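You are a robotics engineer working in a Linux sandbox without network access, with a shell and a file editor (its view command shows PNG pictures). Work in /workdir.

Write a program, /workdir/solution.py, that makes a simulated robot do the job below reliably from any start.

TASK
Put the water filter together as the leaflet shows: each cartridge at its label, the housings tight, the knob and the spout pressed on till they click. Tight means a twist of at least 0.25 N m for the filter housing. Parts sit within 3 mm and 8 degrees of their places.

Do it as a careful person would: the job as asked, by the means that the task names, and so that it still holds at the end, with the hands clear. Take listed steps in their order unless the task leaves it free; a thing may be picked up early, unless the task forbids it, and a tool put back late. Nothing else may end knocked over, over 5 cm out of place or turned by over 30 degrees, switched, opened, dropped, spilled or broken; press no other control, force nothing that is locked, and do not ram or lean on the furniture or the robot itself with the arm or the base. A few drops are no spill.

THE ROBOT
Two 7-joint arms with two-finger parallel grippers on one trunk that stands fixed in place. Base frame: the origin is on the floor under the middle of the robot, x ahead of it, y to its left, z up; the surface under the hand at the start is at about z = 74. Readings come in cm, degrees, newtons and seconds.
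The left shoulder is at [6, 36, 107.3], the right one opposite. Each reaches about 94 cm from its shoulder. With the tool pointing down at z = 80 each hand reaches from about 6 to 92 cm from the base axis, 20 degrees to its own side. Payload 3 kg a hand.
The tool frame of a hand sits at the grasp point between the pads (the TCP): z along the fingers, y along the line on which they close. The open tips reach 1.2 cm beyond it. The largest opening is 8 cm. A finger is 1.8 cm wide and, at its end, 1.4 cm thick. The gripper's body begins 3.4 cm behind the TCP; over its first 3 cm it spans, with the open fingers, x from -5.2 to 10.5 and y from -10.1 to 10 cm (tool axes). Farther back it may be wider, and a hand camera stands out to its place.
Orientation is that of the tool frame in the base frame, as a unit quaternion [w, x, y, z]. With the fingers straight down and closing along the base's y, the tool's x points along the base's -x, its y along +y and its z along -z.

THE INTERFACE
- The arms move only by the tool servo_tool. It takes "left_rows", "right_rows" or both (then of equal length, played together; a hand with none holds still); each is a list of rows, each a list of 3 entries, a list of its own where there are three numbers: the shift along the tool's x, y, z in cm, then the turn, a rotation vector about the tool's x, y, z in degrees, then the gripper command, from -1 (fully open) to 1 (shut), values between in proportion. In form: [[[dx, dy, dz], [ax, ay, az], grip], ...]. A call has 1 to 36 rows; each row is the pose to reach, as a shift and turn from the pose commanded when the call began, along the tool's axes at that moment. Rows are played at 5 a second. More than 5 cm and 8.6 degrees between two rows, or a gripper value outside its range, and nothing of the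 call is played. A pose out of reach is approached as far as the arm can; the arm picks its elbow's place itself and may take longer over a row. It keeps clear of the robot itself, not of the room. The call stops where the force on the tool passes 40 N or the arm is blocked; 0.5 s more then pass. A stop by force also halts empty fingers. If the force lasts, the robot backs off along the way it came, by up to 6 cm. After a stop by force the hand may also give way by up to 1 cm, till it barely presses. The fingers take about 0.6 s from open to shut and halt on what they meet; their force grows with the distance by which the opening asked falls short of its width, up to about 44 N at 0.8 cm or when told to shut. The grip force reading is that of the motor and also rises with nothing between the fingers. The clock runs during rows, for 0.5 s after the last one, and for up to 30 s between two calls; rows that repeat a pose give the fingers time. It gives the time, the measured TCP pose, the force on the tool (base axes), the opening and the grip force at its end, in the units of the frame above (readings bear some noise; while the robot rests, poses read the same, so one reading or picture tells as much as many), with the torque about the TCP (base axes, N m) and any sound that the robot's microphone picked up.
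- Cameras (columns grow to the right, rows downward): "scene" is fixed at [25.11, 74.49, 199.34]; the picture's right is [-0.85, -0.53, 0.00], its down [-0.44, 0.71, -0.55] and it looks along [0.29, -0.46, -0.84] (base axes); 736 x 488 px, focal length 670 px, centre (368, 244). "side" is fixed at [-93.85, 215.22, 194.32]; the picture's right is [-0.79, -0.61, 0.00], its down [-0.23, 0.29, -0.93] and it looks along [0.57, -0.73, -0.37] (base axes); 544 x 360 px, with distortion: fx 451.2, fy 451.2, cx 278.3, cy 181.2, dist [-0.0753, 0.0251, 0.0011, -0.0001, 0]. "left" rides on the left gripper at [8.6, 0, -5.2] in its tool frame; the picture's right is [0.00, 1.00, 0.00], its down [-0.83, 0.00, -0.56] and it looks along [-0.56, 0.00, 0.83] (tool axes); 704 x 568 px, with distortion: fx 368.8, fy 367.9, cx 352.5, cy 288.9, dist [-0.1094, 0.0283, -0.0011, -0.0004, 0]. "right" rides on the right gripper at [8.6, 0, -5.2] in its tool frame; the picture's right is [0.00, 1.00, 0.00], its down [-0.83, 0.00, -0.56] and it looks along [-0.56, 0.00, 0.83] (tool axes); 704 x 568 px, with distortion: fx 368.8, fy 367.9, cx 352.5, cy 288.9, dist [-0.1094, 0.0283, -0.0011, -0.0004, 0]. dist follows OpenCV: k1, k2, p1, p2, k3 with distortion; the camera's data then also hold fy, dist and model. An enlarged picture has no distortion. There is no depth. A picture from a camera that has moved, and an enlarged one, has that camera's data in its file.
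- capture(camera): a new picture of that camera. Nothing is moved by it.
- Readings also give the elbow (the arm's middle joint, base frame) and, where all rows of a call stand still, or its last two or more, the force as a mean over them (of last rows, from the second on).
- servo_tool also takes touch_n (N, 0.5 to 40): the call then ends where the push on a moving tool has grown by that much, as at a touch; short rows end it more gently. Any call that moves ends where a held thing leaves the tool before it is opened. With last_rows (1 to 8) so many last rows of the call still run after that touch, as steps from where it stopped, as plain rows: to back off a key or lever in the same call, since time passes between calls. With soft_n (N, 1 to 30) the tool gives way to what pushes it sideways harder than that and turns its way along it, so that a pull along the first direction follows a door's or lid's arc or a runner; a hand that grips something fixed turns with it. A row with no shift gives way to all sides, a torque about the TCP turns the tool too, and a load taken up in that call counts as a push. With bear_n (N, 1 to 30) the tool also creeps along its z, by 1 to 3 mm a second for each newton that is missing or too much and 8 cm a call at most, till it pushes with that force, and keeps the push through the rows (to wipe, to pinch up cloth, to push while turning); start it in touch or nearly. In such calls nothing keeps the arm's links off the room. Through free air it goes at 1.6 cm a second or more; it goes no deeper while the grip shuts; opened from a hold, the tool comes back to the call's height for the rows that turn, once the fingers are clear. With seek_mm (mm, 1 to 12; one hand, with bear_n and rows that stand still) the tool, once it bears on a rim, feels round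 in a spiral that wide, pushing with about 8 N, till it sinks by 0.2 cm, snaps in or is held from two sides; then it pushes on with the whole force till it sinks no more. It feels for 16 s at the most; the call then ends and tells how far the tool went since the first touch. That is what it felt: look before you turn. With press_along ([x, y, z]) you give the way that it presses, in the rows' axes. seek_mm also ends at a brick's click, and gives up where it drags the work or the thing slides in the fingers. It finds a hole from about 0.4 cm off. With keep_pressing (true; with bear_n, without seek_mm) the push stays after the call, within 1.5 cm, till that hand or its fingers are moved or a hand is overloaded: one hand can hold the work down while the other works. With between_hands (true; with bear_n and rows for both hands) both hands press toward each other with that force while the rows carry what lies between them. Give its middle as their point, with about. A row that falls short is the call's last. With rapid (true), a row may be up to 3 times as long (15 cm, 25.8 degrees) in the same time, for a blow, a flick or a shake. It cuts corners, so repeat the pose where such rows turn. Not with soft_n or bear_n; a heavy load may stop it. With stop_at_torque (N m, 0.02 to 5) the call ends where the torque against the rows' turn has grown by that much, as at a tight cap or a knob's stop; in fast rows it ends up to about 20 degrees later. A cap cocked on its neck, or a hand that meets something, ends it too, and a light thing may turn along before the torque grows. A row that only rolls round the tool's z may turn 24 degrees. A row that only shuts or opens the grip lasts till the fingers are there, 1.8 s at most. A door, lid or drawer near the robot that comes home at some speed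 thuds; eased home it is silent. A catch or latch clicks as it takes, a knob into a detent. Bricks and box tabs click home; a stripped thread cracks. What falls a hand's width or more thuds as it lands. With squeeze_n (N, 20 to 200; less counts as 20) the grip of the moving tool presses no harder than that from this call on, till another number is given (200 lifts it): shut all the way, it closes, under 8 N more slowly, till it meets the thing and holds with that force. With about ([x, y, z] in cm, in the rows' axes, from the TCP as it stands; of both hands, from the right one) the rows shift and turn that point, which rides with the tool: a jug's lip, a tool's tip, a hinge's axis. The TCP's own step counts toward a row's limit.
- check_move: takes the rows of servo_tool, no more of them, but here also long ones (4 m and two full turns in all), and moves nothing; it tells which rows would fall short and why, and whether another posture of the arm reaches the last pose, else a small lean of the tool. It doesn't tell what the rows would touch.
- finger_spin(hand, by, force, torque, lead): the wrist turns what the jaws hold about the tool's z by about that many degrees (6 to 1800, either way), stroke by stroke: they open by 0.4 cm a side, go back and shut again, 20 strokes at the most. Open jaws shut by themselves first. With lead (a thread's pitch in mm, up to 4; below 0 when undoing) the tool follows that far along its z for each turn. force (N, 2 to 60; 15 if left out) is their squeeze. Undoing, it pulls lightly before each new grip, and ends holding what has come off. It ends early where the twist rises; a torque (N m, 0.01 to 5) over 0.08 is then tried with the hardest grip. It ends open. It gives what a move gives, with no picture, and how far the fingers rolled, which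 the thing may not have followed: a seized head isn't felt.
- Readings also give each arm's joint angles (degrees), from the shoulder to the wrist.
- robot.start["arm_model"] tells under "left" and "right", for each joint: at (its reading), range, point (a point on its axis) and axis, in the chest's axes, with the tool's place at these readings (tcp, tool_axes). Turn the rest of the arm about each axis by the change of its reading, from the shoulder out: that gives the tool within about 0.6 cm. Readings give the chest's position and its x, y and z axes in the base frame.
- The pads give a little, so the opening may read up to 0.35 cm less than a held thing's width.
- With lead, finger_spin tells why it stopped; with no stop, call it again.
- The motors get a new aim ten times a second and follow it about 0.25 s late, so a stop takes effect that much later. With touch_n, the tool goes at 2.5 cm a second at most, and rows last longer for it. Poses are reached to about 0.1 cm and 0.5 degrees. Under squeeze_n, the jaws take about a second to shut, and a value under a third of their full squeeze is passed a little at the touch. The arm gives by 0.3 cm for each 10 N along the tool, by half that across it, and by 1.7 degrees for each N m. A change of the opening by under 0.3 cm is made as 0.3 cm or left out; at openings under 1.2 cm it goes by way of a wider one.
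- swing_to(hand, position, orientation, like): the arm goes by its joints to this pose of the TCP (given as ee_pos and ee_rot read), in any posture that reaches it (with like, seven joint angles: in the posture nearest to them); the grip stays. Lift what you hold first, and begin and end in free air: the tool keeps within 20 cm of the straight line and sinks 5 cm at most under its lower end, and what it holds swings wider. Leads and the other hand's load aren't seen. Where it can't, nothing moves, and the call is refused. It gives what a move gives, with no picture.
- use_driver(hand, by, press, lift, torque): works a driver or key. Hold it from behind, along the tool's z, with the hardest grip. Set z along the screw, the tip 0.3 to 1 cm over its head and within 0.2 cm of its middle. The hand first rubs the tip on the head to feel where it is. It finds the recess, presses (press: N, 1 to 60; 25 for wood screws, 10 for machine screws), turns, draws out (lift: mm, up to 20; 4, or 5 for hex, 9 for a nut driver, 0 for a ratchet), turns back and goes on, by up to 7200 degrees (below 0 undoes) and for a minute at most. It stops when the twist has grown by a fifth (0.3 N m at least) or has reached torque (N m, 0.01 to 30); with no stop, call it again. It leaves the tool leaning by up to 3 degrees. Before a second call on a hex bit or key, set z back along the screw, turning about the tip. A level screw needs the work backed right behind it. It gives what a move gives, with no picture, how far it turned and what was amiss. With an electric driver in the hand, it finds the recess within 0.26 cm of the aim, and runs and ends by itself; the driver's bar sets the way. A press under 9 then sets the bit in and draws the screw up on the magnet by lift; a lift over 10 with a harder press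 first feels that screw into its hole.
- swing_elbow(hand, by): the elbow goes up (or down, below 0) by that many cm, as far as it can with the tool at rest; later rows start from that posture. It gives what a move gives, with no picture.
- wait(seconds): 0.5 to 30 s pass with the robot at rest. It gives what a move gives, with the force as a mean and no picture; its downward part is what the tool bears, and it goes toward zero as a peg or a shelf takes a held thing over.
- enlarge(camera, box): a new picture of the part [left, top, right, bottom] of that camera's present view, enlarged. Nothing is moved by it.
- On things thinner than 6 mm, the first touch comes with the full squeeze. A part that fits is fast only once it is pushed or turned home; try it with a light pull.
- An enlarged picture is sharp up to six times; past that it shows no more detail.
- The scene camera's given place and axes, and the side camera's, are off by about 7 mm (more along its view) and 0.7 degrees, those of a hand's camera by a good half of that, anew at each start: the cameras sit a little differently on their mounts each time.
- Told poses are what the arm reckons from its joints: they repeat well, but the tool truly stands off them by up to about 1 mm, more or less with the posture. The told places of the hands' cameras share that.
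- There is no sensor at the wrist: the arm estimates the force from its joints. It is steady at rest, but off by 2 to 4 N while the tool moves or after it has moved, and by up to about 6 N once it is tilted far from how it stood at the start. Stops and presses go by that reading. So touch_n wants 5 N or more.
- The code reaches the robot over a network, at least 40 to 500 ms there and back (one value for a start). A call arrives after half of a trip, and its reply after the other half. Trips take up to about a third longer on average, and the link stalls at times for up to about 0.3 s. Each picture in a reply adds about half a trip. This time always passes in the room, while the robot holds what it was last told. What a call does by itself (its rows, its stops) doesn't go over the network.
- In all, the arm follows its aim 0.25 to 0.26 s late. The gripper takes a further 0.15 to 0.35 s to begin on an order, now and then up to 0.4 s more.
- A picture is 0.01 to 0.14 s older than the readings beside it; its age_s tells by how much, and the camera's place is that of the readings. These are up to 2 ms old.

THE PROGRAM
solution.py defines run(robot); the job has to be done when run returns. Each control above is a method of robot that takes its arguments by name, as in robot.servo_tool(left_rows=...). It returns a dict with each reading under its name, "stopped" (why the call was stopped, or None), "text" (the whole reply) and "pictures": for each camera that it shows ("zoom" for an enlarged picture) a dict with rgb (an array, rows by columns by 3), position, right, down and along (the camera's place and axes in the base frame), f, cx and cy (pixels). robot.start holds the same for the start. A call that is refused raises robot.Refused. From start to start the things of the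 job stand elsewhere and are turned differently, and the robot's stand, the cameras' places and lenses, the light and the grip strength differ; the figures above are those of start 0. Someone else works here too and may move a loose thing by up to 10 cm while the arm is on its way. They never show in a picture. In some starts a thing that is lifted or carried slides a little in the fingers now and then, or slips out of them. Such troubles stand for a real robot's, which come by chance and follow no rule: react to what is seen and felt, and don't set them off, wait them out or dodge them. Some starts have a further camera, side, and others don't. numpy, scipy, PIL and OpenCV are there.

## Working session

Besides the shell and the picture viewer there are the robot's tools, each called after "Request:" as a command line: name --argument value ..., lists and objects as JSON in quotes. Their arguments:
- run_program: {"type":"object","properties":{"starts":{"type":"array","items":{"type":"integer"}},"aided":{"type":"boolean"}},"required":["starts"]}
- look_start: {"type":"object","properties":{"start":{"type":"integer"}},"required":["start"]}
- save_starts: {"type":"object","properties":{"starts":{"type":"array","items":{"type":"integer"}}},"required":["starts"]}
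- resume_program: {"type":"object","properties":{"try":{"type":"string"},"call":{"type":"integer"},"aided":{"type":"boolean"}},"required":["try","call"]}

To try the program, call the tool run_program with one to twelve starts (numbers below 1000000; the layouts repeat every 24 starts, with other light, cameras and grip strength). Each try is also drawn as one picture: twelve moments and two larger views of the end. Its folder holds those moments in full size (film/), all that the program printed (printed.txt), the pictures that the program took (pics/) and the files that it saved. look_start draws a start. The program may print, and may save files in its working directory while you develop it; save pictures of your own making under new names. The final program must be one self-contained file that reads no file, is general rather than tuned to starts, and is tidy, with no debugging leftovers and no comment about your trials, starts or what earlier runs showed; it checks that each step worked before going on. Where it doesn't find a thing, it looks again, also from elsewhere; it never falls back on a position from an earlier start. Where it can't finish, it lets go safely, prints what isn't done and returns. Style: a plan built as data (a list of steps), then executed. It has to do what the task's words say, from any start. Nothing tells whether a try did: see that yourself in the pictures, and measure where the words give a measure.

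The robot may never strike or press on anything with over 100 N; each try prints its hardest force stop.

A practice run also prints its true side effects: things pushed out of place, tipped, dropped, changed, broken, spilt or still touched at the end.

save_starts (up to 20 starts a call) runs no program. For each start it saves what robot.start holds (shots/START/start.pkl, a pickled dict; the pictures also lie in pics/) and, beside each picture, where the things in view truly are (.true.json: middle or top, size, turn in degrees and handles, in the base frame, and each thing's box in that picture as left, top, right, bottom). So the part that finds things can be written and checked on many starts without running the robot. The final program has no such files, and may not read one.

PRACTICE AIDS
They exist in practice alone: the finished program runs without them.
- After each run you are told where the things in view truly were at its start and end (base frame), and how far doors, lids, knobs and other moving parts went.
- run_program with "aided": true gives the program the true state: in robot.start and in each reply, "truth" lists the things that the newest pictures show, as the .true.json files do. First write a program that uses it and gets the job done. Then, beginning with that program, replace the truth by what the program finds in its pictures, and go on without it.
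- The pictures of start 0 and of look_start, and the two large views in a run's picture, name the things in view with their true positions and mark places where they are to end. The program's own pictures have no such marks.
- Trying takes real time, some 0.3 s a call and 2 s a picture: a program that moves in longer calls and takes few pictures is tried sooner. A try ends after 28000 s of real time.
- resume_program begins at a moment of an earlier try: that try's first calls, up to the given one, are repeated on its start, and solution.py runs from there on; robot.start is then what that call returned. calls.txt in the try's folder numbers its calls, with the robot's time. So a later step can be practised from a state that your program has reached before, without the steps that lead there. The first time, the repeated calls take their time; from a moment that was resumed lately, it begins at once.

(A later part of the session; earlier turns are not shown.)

View /workdir/v/a.png

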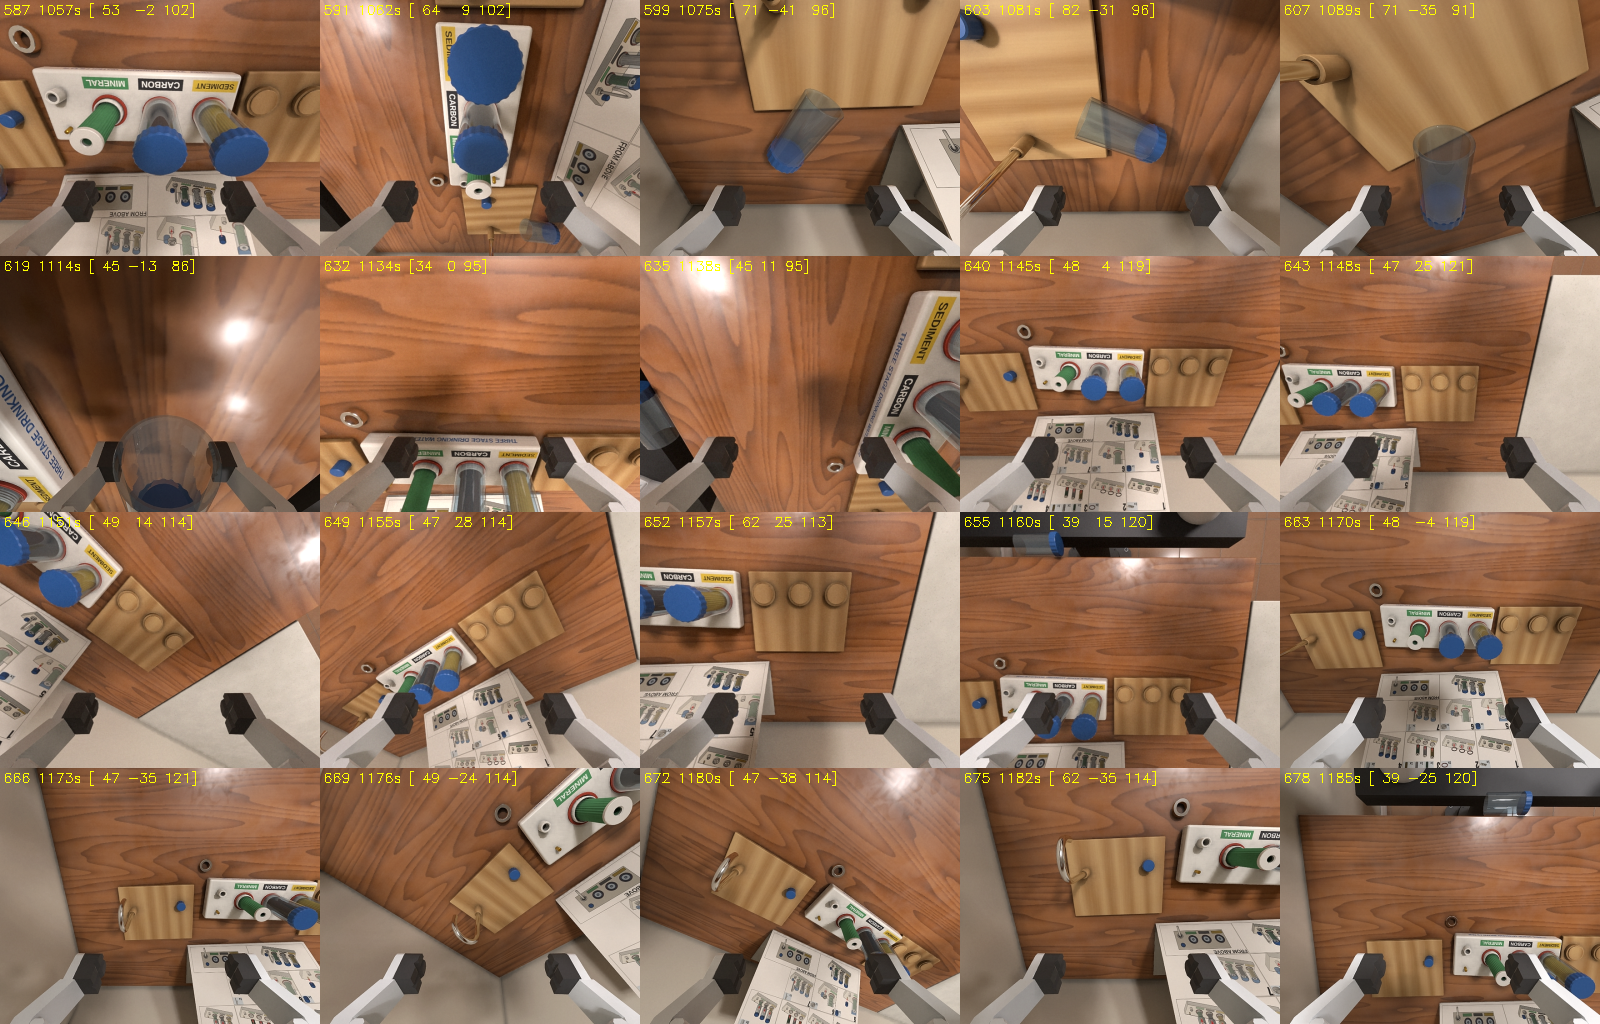

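View /workdir/v/b.png

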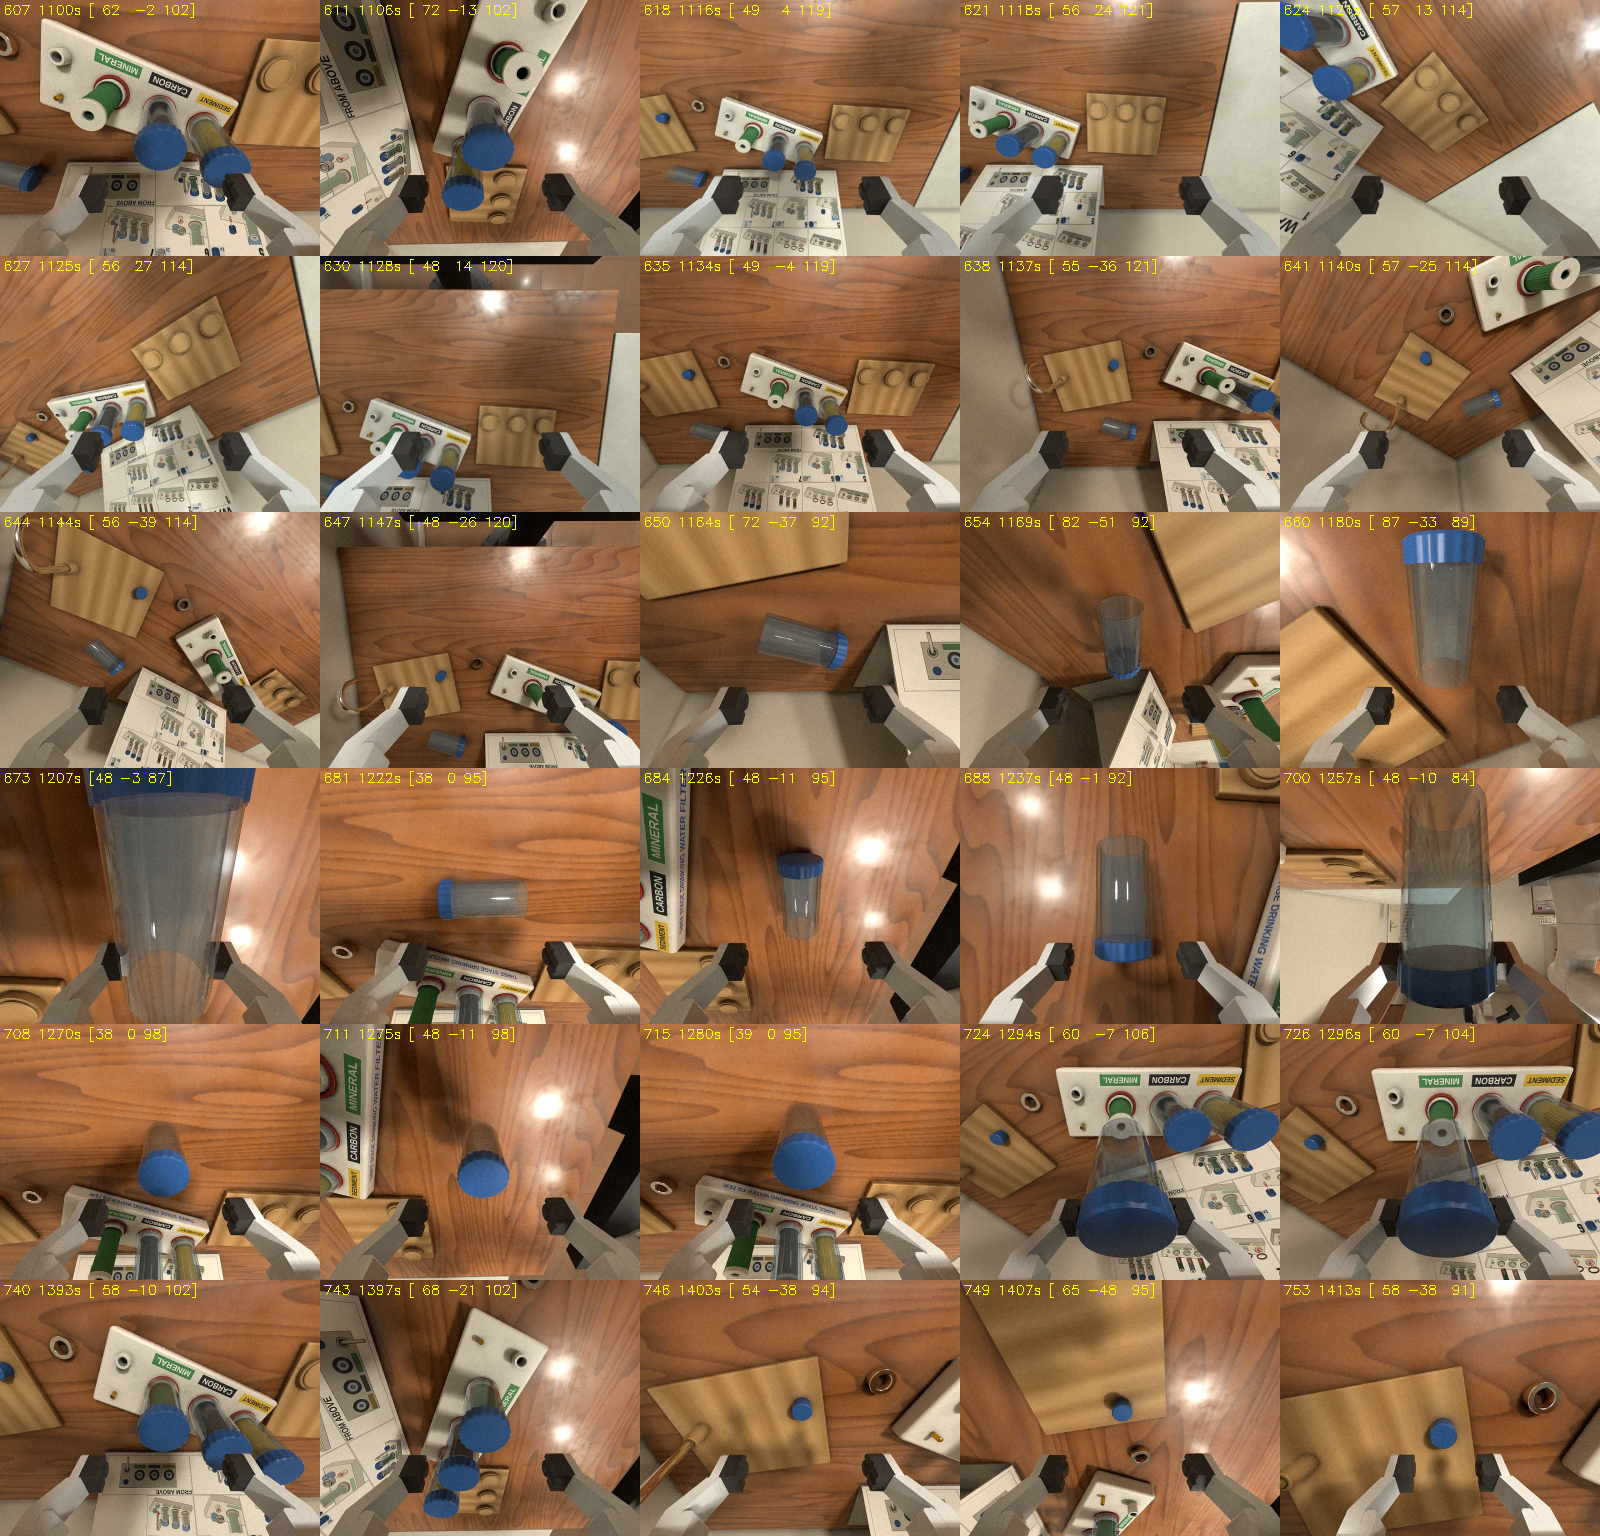

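View /workdir/v/c.png

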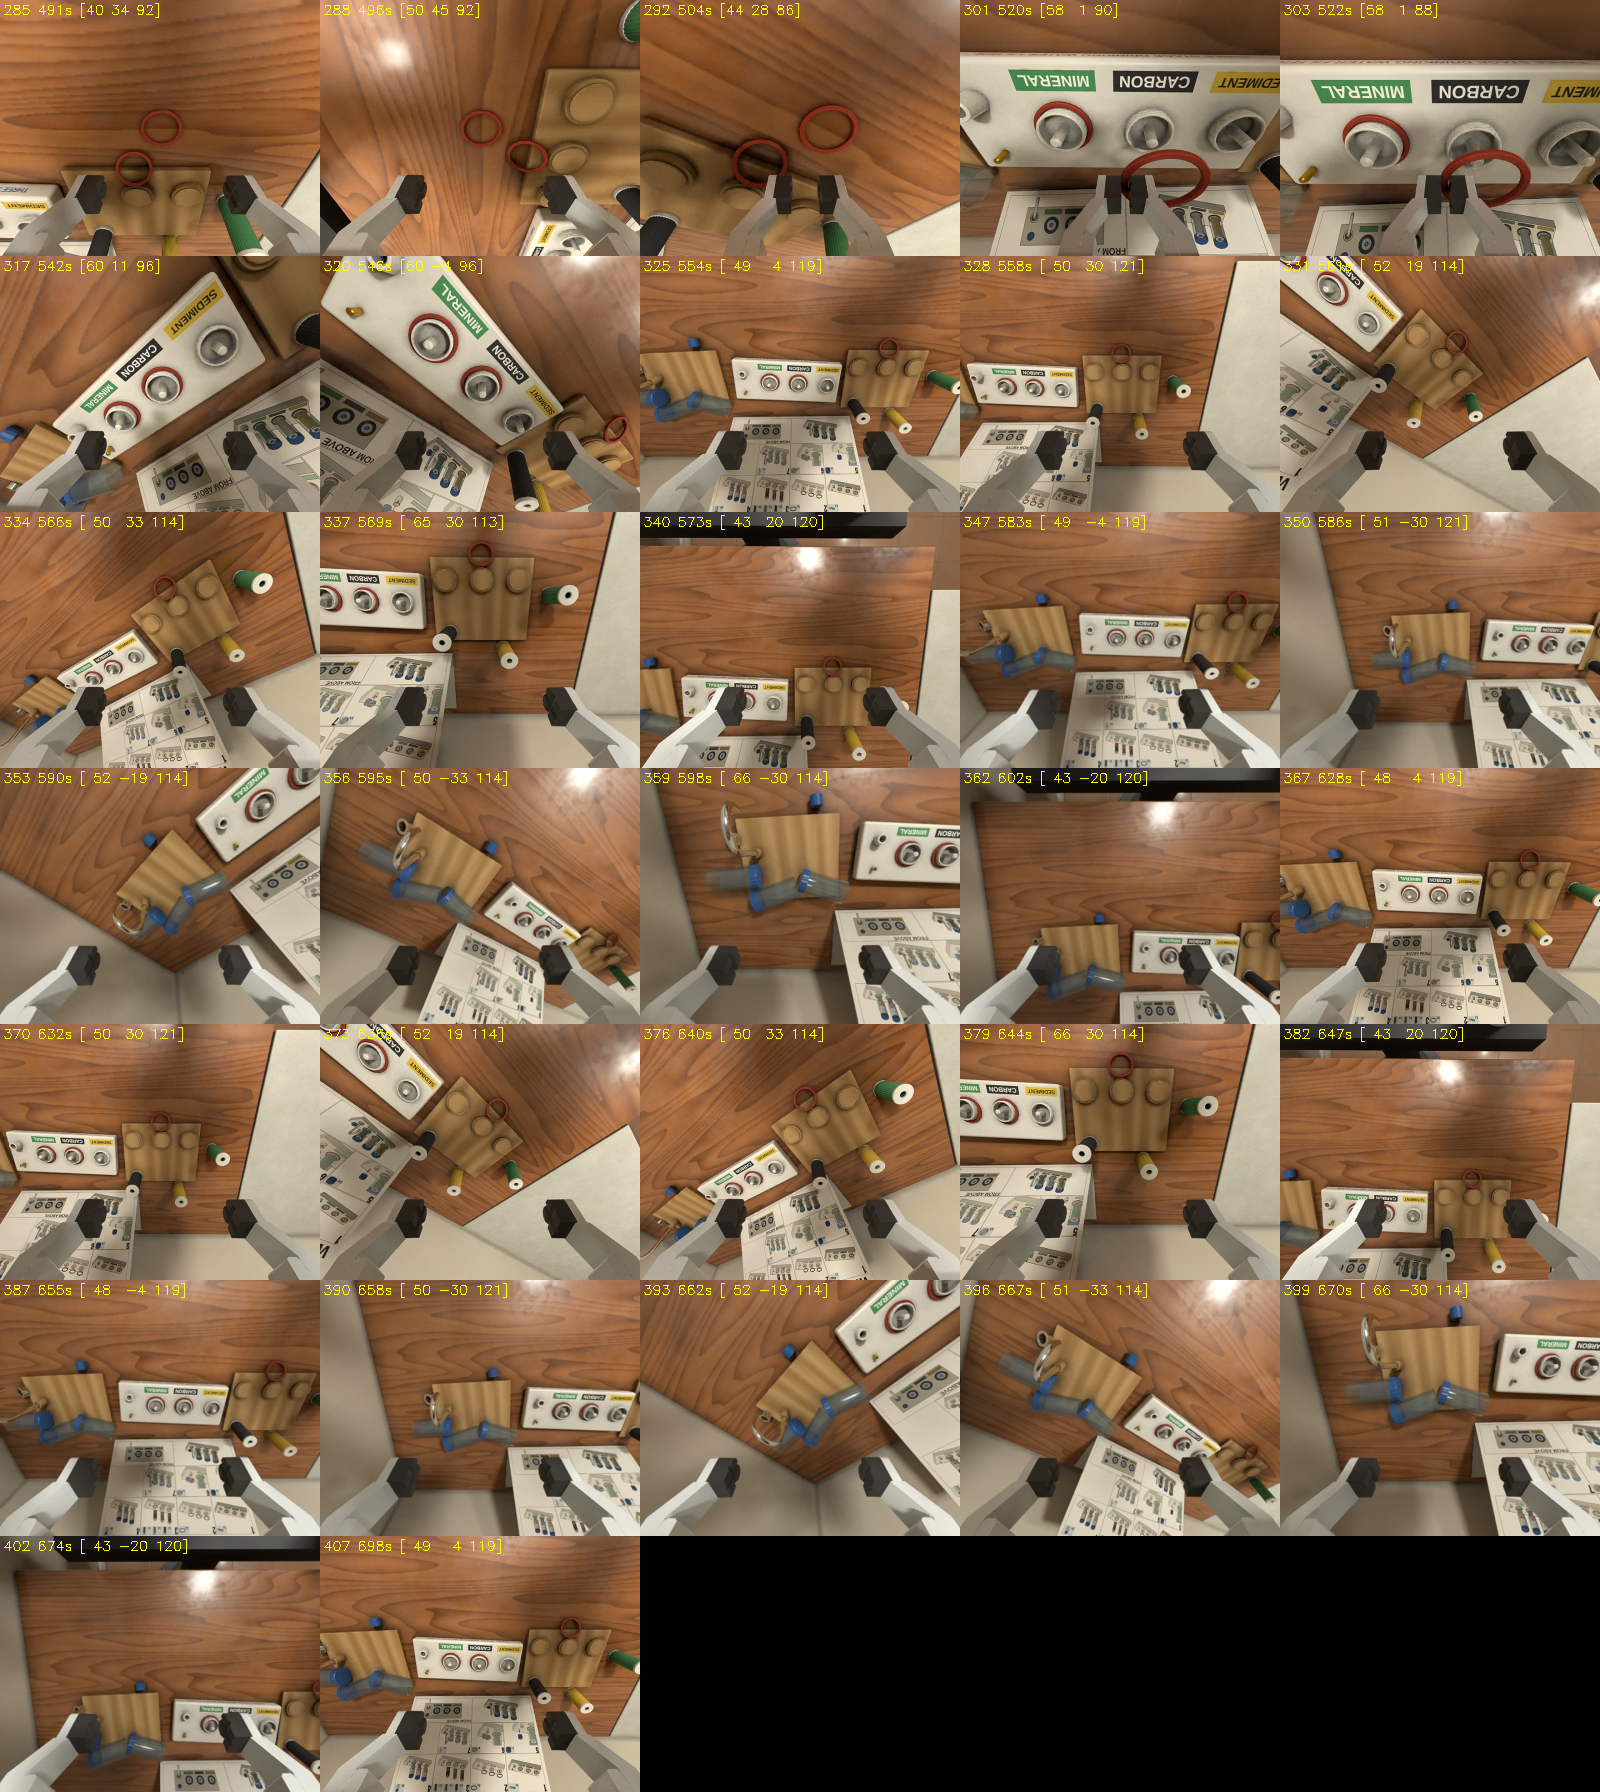

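```bash
cd /workdir; cat src/50_parts.py; sed -n 1,178p src/60_scene.py
```

```text
# ----------------------------------------------------------------------------------- the parts
# A part's axes: z along its axis, toward the end that is up when it is fitted; from its middle.

def surface(cylinder):
    ring = cylinder.radius * spokes(12 if cylinder.radius > 1 else 4) @ swing(Z, cylinder.axis).T
    return np.vstack([cylinder.centre + along * cylinder.axis + ring
                      for along in np.linspace(-cylinder.half, cylinder.half, int(cylinder.half * 1.2) + 2)])


@dataclass(eq=False)
class Kind(Shape):
    """A kind of part."""
    radius: float
    half: float
    colour: int                 # what it is spotted by
    anchors: np.ndarray         # where that colour is
    hole: float = 0.0           # the radius of a ring's hole
    reversible: bool = False
    holds: tuple = (0.0,)       # where along its axis it may be gripped; the first is for fitting it
    slant: int = 0              # how far the fingers may lean from its axis for that

    @cached_property
    def balls(self):
        """Points on its surface, as balls of no size."""
        return np.pad(np.vstack([surface(solid) for solid in self.solids]), ((0, 0), (0, 1)))


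def turned(walls, seams=(), holes=()):
    """The outline of a round part: its walls (radius, low, high), seams between colours, and holes in its ends."""
    def outline(eye):
        pieces = [flanks(eye, 0 * Z, radius, low, high, int(2 * (high - low)) + 1) for radius, low, high in walls]
        for radius, z in ((walls[0][0], walls[0][1]), (walls[-1][0], walls[-1][2])):
            pieces.append(rim(eye, z * Z, radius, -1 if z * (eye[2] - z) > 0 else 1))
        pieces += [rim(eye, z * Z, radius, 1) for radius, z in seams]
        pieces += [rim(eye, z * Z, radius, count=int(8 + 12 * radius)) for radius, z in holes
                   if np.sign(z) * unit(eye - z * Z)[2] > 0.3]
        return join(pieces)
    return outline


def cartridge(name, colour):
    return Kind(name, skin_of(band(1.85, (-3.7, -2, 0, 2, 3.7), colour, 1), face(4.75, (0.9, 1.6), WHITE, 0.5),
                              face(-4.75, (0.9, 1.6), WHITE, 0.5)),
                turned([(1.88, -4.75, -4.15), (1.85, -4.15, 4.15), (1.88, 4.15, 4.75)], [(1.87, -4.15), (1.87, 4.15)],
                       [(0.55, -4.6), (0.55, 4.6)]),
                [post(-4.75 * Z, 1.9, 9.5)], 1.9, 4.75, colour, np.outer((-2.5, 0, 2.5), Z), reversible=True,
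                holds=(3.0, 0.0, -3.0), slant=30)


CARTRIDGES = [cartridge("sediment cartridge", YELLOW), cartridge("carbon cartridge", BLACK),
              cartridge("mineral cartridge", GREEN)]

HOUSING = Kind("housing",
               skin_of(band(2.8, (4.2, 5.3), BLUE, 1), face(5.65, (1, 2.5), BLUE, 1), face(-5.65, (2.3,), GLASS, 0.2),
                       band(2.6, (-5.2, -3.5, -1, 2), GLASS, 1.2)),
               turned([(2.79, -5.62, 4.0), (2.86, 4.0, 5.3), (2.77, 5.3, 5.6)], [(2.86, 4.0)]),
               [post(-5.62 * Z, 2.9, 11.24)], 2.9, 5.62, BLUE, [4.75 * Z], holds=(4.6, 1.5, -1.5, -4.3))

KNOB = Kind("knob",
            skin_of(band(1.35, (-0.8, 0, 0.8), BLUE, 1), face(1.1, (0.7, 1.25), BLUE, 0.7),
                    face(-1.1, (0.8, 1.25), BLUE, 0.7)),
            turned([(1.365, -1.01, 1.0)]),
            [post(-1.1 * Z, 1.4, 2.2)], 1.4, 1.1, BLUE, [0 * Z], holds=(0.9, 0.0, -0.5), slant=30)


def collar(colour, ground):
    """The chrome collar as it looks on a ground."""
    zones = ((1.3, 1.65), colour, 1), ((0.75,), ground, 0.3), ((2.2,), ground, 0.7)
    return Kind("collar", skin_of(*[face(z, *zone) for z, zone in product((-0.7, 0.7), zones)]),
                turned([(1.78, -0.68, 0.68)], holes=list(product((1.11, 1.8), (-0.61, 0.61)))),
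                [post(-0.7 * Z, 1.8, 1.4)], 1.8, 0.7, colour, [0.7 * Z], hole=1.15,
                reversible=True, holds=(0.9, 0.3), slant=30)


COLLAR, COLLAR_ON_BASE = collar(PALE, WOOD), collar(TINTED, WHITE)

SEAL = Kind("seal", skin_of(face(0.2, (2.55, 2.75), RED, 1), face(-0.2, (2.55, 2.75), RED, 1)),
            turned([(2.9, -0.13, 0.13)]),
            [post(-0.2 * Z, 2.9, 0.4)], 2.9, 0.2, RED, [0.2 * Z], hole=2.4, reversible=True,
            holds=(1.11, 0.7, 0.3))
SEAL_WALL = 2.58

SPOUT_LINE = np.array([(0, 0, -8.1),
                       *[(0, -3.6 * (1 - np.cos(a)), 3.9 + 3.6 * np.sin(a)) for a in np.linspace(0, np.pi, 9)],
                       (0, -7.2, 2.4)])
SPOUT_GRIP = np.array([0, -0.45, 5.6])
TUBE, TUBE_RUNS = join([segment(start, end, int(2 * length(end - start)))
                        for start, end in zip(SPOUT_LINE, SPOUT_LINE[1:])])


def spout_outline(eye):
    across = unit(np.cross(eye - TUBE, TUBE_RUNS))
    return join([(TUBE + side * across, 0.7 * TUBE_RUNS) for side in (-0.6, 0.6)]
                + [rim(eye, SPOUT_LINE[0], 0.6, 1, 24)])


def foot_outline(eye):
    return join([flanks(eye, 0 * Z, 0.6, -8.1, -3, 10), rim(eye, SPOUT_LINE[0], 0.6, 1, 48)])


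def chrome(some, ups):
    """The skin of some of the spout's tube. It mirrors the table, but for where it faces up."""
    patches = []
    for up in ups:
        points, aside = TUBE[some] + 0.3 * up, unit(np.cross(TUBE_RUNS[some], up))
        patches += [patch([points + off * aside, points - off * aside], up, colour, weight)
                    for off, colour, weight in ((0.25, PALE, 1), (1.2, WOOD, 0.5))]
    return skin_of(*patches)


SPOUT = Kind("spout", chrome(np.s_[::2], (X, -X)), spout_outline,
             [rod(start, end, 0.6) for start, end in zip(SPOUT_LINE, SPOUT_LINE[1:])], 0.6, 8.1, PALE, TUBE[1::3],
             holds=(2, -1, -4, -7))
FOOT = skin_of(*[patch(lattice((-0.2, 0, 0.2), (0.6,), heights), Y, colour, 1)
                 for heights, colour in (((-7.7, -7.2, -6.5), PALE), ((-8.7, -9.3, -10), WOOD))])
ARCH = chrome(TUBE[:, 2] > 6.2, [Z])


@dataclass(eq=False)
class Thing:
    shape: Shape
    pose: Pose

    def solids(self):
        return [solid.moved(self.pose) for solid in self.shape.solids]

    def surfaces(self):
        return [surface(solid) for solid in self.solids()]

    @property
    def balls(self):
        return np.pad(self.pose.place(self.shape.balls[:, :3]), ((0, 0), (0, 1)))

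    @property
    def tilt(self):
        return angle_between(self.pose.R[:, 2], Z)


def seeds(kind, views, solids, low, high):
    """Places between two corners where the views agree on the kind's colour, the likeliest first."""
    heights = np.arange(0.4, 5.6, 0.55) if kind.hole or kind is SPOUT else np.arange(1, 2 * kind.half + 5, 1.2)
    xs, ys = (np.arange(low[k], high[k], 0.5) for k in (0, 1))
    grid = np.stack(np.meshgrid(xs, ys, TABLE + heights, indexing="ij"), -1)
    total, looks = np.zeros((2, *grid.shape[:3]), np.float32)
    for view in views:
        shares, seen = view.shades(grid.astype(np.float32), kind.colour)
        total += shares * seen
        looks += seen
    off = np.hypot(*np.mgrid[-4:4.1:0.5, -4:4.1:0.5])
    zones = [(off < 0.6, 1), (abs(off - 1.8) < 0.3, -1.3)] if kind is SPOUT else [(off < 1.1, 1)]
    if kind.hole:
        zones = [((kind.hole < off) & (off < kind.radius), 1), (abs(off - kind.radius - 0.6) < 0.3, -0.7),
                 (off < kind.hole - 0.4, -0.3)]
    votes = cv2.filter2D(total / (looks + 0.7), -1, sum(weight * zone / zone.sum() for zone, weight in zones))
    points, votes = grid[votes > 0.15], votes[votes > 0.15]
    for solid in solids:
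        if isinstance(solid, Box) or solid.radius > kind.hole:
            free = solid.distance(points) > -0.2
            points, votes = points[free], votes[free]
    while len(points):
        seed = points[votes.argmax()]
        yield seed
        apart = length((points - seed) * (1, 1, 0.6)) > 2.2
        points, votes = points[apart], votes[apart]


def gap_under(kind, poses, solids):
    """How far a part is from what it should rest on, at each of a stack of poses."""
    return clearances(*carried(poses, kind.balls), solids).min(1, initial=5)


def rating(kind, views, solids):
    """Rates poses by their likeness, less for being sunk into things or afloat over them."""
    def rate(poses):
        gap = gap_under(kind, poses, solids)
        return likeness(poses, kind.skin, views)[0] - 0.3 * np.maximum(-gap - 0.25, 0) - 0.15 * np.maximum(gap - 0.3, 0)
    return rate


def refit(kind, pose, views, solids):
    """The pose fitted to the part's edges, and the share of them found; less if it neither stands nor lies level."""
    tilting = min(12 / kind.half, 12)
    if kind is SPOUT:
        pose, share = fit_outline(pose, kind.outline, views, (0.6, 0.6, 0.6, 4, 4, 6),
                                  (0.5, 0.4, 0.3, 0.2, 0.15), solids)
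        return pose.shifted(-np.clip(gap_under(kind, stack([pose]), solids), -0.3, 0.3) * Z), share
    pose, share = fit_outline(pose, kind.outline, views, (0.6, 0.6, 0.6, tilting, tilting, FIXED),
                              (0.5, 0.4, 0.3, 0.2, 0.15), solids)
    axis = pose.R[:, 2] * (-1 if kind.reversible and pose.R[2, 2] < 0 else 1)
    flat = unit(axis * (1, 1, 0))
    standing = (np.eye(3) if axis[2] > 0 else DOWN, kind.half, (0.3, 0.3, FIXED, FIXED, FIXED, FIXED))
    lying = (np.stack([np.cross(Z, flat), Z, flat], 1), kind.radius - 0.05, (0.3, FIXED, 0.3, FIXED, tilting, FIXED))
    for (R, height, spread), floor in product((standing, lying), (TABLE, BOARD_TOP, PEG_SHOULDER, BASE_TOP)):
        if angle_between(axis, R[:, 2]) < 3 + 0.8 * tilting and abs(floor + height - pose.p[2]) < 0.4:
            rested = fit_outline(Pose(np.append(pose.p[:2], floor + height), R), kind.outline,
                                 views, spread, (0.3, 0.2, 0.15), solids)
            if rested[1] > share - 0.15:
                return rested
    propped = kind.half > 2 and abs(axis[2]) < 0.25
    return Pose(pose.p, swing(Z, axis)), share - (0.05 if propped else 0.15)


def hollow_end(pose, views, solids):
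    """Which end of the knob shows its dark hole: 1 the upper, -1 the lower."""
    hollow = {}
    for end in (1, -1):
        contrasts = [(0.25, 0.05)]
        for view in views:
            points = pose.place(np.vstack([0.15 * spokes(6), 0.9 * spokes(12)]) + end * KNOB.half * Z)
            tones, seen = view.tones(points)
            facing = end * pose.R[:, 2] @ unit(view.pose.p - pose.p)
            if seen.all() and facing > 0.25 and unhidden(points, view.pose.p, solids).all():
                contrasts.append((np.median(tones[6:, 2]) - tones[:6, 2].mean(), facing ** 2))
        values, weights = np.array(contrasts).T
        hollow[end] = np.average(values, weights=weights)
    return max(hollow, key=hollow.get)


def judged(kind, pose, views, solids):
    """The pose refitted, and its quality: over 1 for a part that is plainly there."""
    pose, share = refit(kind, pose, views, solids)
    if kind is KNOB and hollow_end(pose, views, solids) > 0:
        pose = Pose(pose.p, pose.R @ DOWN)
    return pose, share + rating(kind, views, solids)(stack([pose]))[0]


def standing_spout(foot, lean, views, solids):
    """The pose and quality of the spout, if it stands in the hole at foot and leans so far toward its mouth."""
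    def fitted(yaw):
        hub = level(*foot, yaw)
        start = hub.nudged(np.r_[0 * Z, lean * X]).times(level(*SPOUT.half * Z))
        pose, share = fit_outline(start, SPOUT.outline, views, (0.05, 0.05, FIXED, 0.8, 0.8, 8),
                                  (0.6, 0.5, 0.4, 0.3, 0.2, 0.15), solids, hub)
        return pose, share + 0.12 + likeness(stack([pose]), ARCH, views)[0][0]

    views, solids = nearest(views, foot + SPOUT.half * Z, 5), [solid for solid in solids if solid.distance(foot) < 30]
    return best_of(map(fitted, range(0, 360, 5)))


def restings(kind):
    """The ways in which a part may stand or lie."""
    if kind is SPOUT:
        return [turn(yaw * Z) @ turn(side * Y) for yaw, side in product(range(0, 360, 10), (-90, 90))]
    return [swing(Z, axis) for axis in ([Z] if kind.hole else [Z, -Z, *spokes(24)])]


def search(kind, views, solids, low, high):
    """The pose and quality of the likeliest part of this kind between two corners."""
    tilting = min(30 / kind.half, 15)
    best = (None, 0.0)
    for seed in islice(seeds(kind, views, solids, low, high), 8):
        near = [solid for solid in solids if solid.distance(seed) < 2 * kind.half + 5]
        seeing = nearest(views, seed, 6)
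        rate = rating(kind, seeing, near)
        starts = [Pose(seed + rise * Z - R @ anchor, R)
                  for rise, anchor, R in product((-1, 0, 1), kind.anchors, restings(kind))]
        ratings, tried = rate(stack(starts)), []
        for k in np.argsort(-ratings):
            if len(tried) == 4 or ratings[k] <= 0.15:
                break
            if all(angle_between(starts[k].R[:, 2], axis) > 35 for axis in tried):
                tried.append(starts[k].R[:, 2])
                pose, score = climb(starts[k], rate, (0.6, 0.6, 0.6, tilting, tilting, 8 * (kind is SPOUT)))
                if score > max(0.45, best[1] - 0.8):
                    best = best_of([best, judged(kind, pose, seeing, solids)])
        if best[1] > 1.45:
            break
    return best


# ----------------------------------------------------------------------------------- the scene

ON_LEVEL = (0.6, 0.6, FIXED, FIXED, FIXED, 3)
IN_FINGERS = (0.1, 0.03, 0.05, 1, 2, FIXED)
BASE_REACHES = (0.7, 0.5, 0.3, 0.2, 0.12, 0.1)
PLAIN = 1.15
STOCK = [HOUSING] * 3 + CARTRIDGES + [KNOB, SPOUT, COLLAR] + [SEAL] * 3


class Scene:
    """Where things are. The poses of fitted parts are in the base's axes."""

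    def __init__(self):
        self.fixtures = {}
        self.loose = []
        self.fitted = []

    @property
    def base(self):
        return self.fixtures[BASE]

    def parts(self, without=None):
        fitted = [Thing(part.shape, self.base.times(part.pose)) for part in self.fitted if part is not without]
        return fitted + [part for part in self.loose if part is not without]

    def solids(self, without=None):
        things = [Thing(shape, pose) for shape, pose in self.fixtures.items()] + self.parts(without)
        return [solid for thing in things for solid in thing.solids()]

    def masked(self, views, without=None):
        """The views with all other parts set aside."""
        bodies = [points for part in self.parts(without) for points in part.surfaces()]
        return [view.without(bodies) for view in views]

    def spot_base(self, views):
        pose, score = spot(BASE.skin, views, lattice(np.arange(48, 92, 1), np.arange(-28, 24, 1.5), (BASE_TOP,)),
                           np.arange(-135, -44, 6))
        if score < 0.6:
            raise Setback("the base is not in sight")
        self.fixtures[BASE] = pose

    def find_base(self, views):
        """Finds the base where it was, or else anywhere on the table."""
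        try:
            self.track_base(self.masked(views), [])
        except Setback:
            self.spot_base(views)
            self.track_base(self.masked(views), [])

    def spot_labels(self, views):
        """The base's pose, near where it was, by the colours in and round its labels."""
        shifts = np.arange(-2.4, 2.5, 0.3)
        return spot(LABEL_SKIN, views, self.base.p + lattice(shifts, shifts, (0,)),
                    bearing(self.base.R[:, 0]) + np.array([-3, 0, 3]))[0]

    def calibrate(self, arm, close, far):
        """Finds how the hand's camera sits: roughly from where each close view puts the labels, then by their edges."""
        arm.remount(np.zeros(6))
        rows, places = [], []
        for view in close:
            sight = self.base.place(LABELS[1]) - view.pose.p
            rows.append(np.hstack([np.eye(2), (np.outer(sight / sight[2], view.pose.R[2]) - view.pose.R)[:2, :2]]))
            places.append(self.spot_labels([view]).place(LABELS[1])[:2])
        arm.remount(np.pad(np.linalg.lstsq(np.vstack(rows), np.concatenate(places), rcond=None)[0][2:], (0, 4)))
        pose = self.spot_labels(close)
        for views in (close, close + far):
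            pose, share = fit_outline(pose, BASE.outline, views, (1, 1, 0.03, FIXED, FIXED, 3),
                                      BASE_REACHES, calibrate=True)
        if share < 0.6:
            raise Setback(f"the {arm.name} camera could not be calibrated")
        self.fixtures[BASE] = Pose(np.append(pose.p[:2], BASE_TOP), pose.R)
        centre_camera(arm, close)

    def track_base(self, views, solids):
        def fitted(start):
            return fit_outline(start, BASE.outline, views, ON_LEVEL, BASE_REACHES, solids)

        pose, share = fitted(self.base)
        if share < 0.8 and (moved := fitted(self.spot_labels(views)))[1] > share + 0.1:
            pose, share = moved
        if share < (0.4 if length(pose.p - self.base.p) < 0.4 else 0.55):
            raise Setback("the base is not where it was")
        self.fixtures[BASE] = pose

    def read_labels(self, views):
        """The cartridge that belongs on each neck, by its label's colour."""
        def share(kind, label):
            shares, seen = join([view.shades(self.base.place(label + frame(3.3, 0.7, 0.5)), kind.colour)
                                 for view in views])
            return shares[seen].mean()

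        return max(permutations(CARTRIDGES), key=lambda kinds: sum(map(share, kinds, LABELS)))

    def find_fixtures(self, views):
        x, y, _ = self.base.p
        for shape, xs, ys, z, yaws in (
                (ROOM, np.arange(90, 130, 1), np.arange(-90, -40, 1), TABLE, [0]),
                (LEAFLET, np.arange(x + 5, x + 35, 1.5), np.arange(y - 20, y + 20, 2), TABLE, np.arange(-110, -69, 5)),
                (SEAL_BOARD, np.arange(48, 92, 2), np.arange(y + 15, y + 55, 2), BOARD_TOP, np.arange(-130, -49, 10)),
                (SPOUT_BOARD, np.arange(48, 92, 2), np.arange(y - 55, y - 15, 2), BOARD_TOP, np.arange(-130, -49, 10))):
            pose, score = spot(shape.skin, views, lattice(xs, ys, (z,)), yaws)
            if score < 0.6:
                raise Setback(f"the {shape.name} is not in sight")
            self.fixtures[shape] = pose

    def refit_fixtures(self, views):
        for shape in (ROOM, LEAFLET, SEAL_BOARD, SPOUT_BOARD):
            self.fixtures[shape] = fit_outline(self.fixtures[shape], shape.outline, views, ON_LEVEL,
                                               (1, 0.7, 0.5, 0.3))[0]

    def find_parts(self, views):
        """Finds all parts that are not fitted."""
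        self.loose, wanted = [], list(STOCK)
        for part in self.fitted:
            wanted.remove(part.shape)
        for kind in wanted:
            pose, quality = self.find(kind, self.masked(views), self.solids(), (30, self.fixtures[ROOM].p[1]),
                                      (self.fixtures[ROOM].p[0], 66))
            if quality > PLAIN - 0.15:
                self.loose.append(Thing(kind, pose))

    def find(self, kind, views, solids, low, high):
        """The pose and quality of the likeliest part of a kind between two corners, or at one of its own places."""
        if kind is SPOUT:
            for foot, lean in ((self.fixtures[SPOUT_BOARD].place(HOLDER), 0), (self.base.place(SOCKET), 3)):
                if (found := standing_spout(foot, lean, views, solids))[1] > PLAIN:
                    return found
            views = [view.without([self.base.place(lattice((-16, 16), (-6.5, 6.5), (-3.5, 0)))]) for view in views]
        found = search(kind, views, solids, low, high)
        if kind is COLLAR and found[1] < PLAIN and any(part.shape is HOUSING for part in self.fitted):
            pose, quality = search(COLLAR_ON_BASE, views, solids, self.base.p - (9, 17, 0), self.base.p + (9, 17, 0))
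            found = best_of([found, (pose, quality + 0.1)])
        return found

    def track(self, part, views):
        """Finds a part again at or near its place."""
        kind, views = part.shape, self.masked(views, part)
        if kind is SPOUT:
            board, share = fit_outline(self.fixtures[SPOUT_BOARD], SPOUT_BOARD.outline, views, ON_LEVEL,
                                       (0.7, 0.5, 0.3, 0.2), self.solids())
            if share > 0.35:
                self.fixtures[SPOUT_BOARD] = board
        solids = self.solids(part)
        pose, quality = self.find(kind, views, solids, part.pose.p - 6, part.pose.p + 6)
        if kind is not SPOUT or part.tilt > 10:
            pose, quality = best_of([(pose, quality), judged(kind, part.pose, views, solids)])
        if quality < PLAIN:
            raise Setback(f"the {kind.name} is not where it was")
        part.pose = pose

    def confirm(self, part, view):
        """Corrects a part's place by a picture from just above it."""
        kind, views, solids = part.shape, self.masked([view], part), self.solids(part)
        if kind is SPOUT and part.tilt < 10:
            pose, share = part.pose, likeness(stack([part.pose]), ARCH, views)[0][0] - 0.2
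        else:
            spread = (0.3, 0.3, FIXED, FIXED, FIXED, 4 if 20 < part.tilt < 160 else FIXED)
            pose, share = fit_outline(part.pose, kind.outline, views, spread, (0.5, 0.35, 0.25, 0.15, 0.1),
                                      solids, level(*part.pose.p))
        if share < 0.3 or length(pose.p - part.pose.p) > 0.7:
            raise Setback(f"the {kind.name} is not where it was")
        part.pose = pose

    def check_seat(self, part, views):
        """Sees that a seal or a cartridge sits at its place."""
        kind, seat, solids = part.shape, self.base.times(part.pose), self.solids(part)
        askew = [seat.nudged(np.r_[0.4 * low + 0.7 * Z, 14 * np.cross(Z, low)]) for low in spokes(6)]
        askew.append(seat.shifted(1.3 * Z))
        pose, share = best_of(fit_outline(start, kind.outline, views, (0.3, 0.3, 0.4, 5, 5, FIXED),
                                          (0.5, 0.4, 0.3, 0.2, 0.15, 0.1), solids)
                              for start in [seat] + askew * (kind is SEAL))
        astray = length(pose.p - seat.p) > 0.35 or length(turn_vector(seat.R.T @ pose.R)) > 6
        if astray or share < (0.5 if kind is SEAL else 0.25):
            raise Setback(f"the {kind.name} does not sit at its place")
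```

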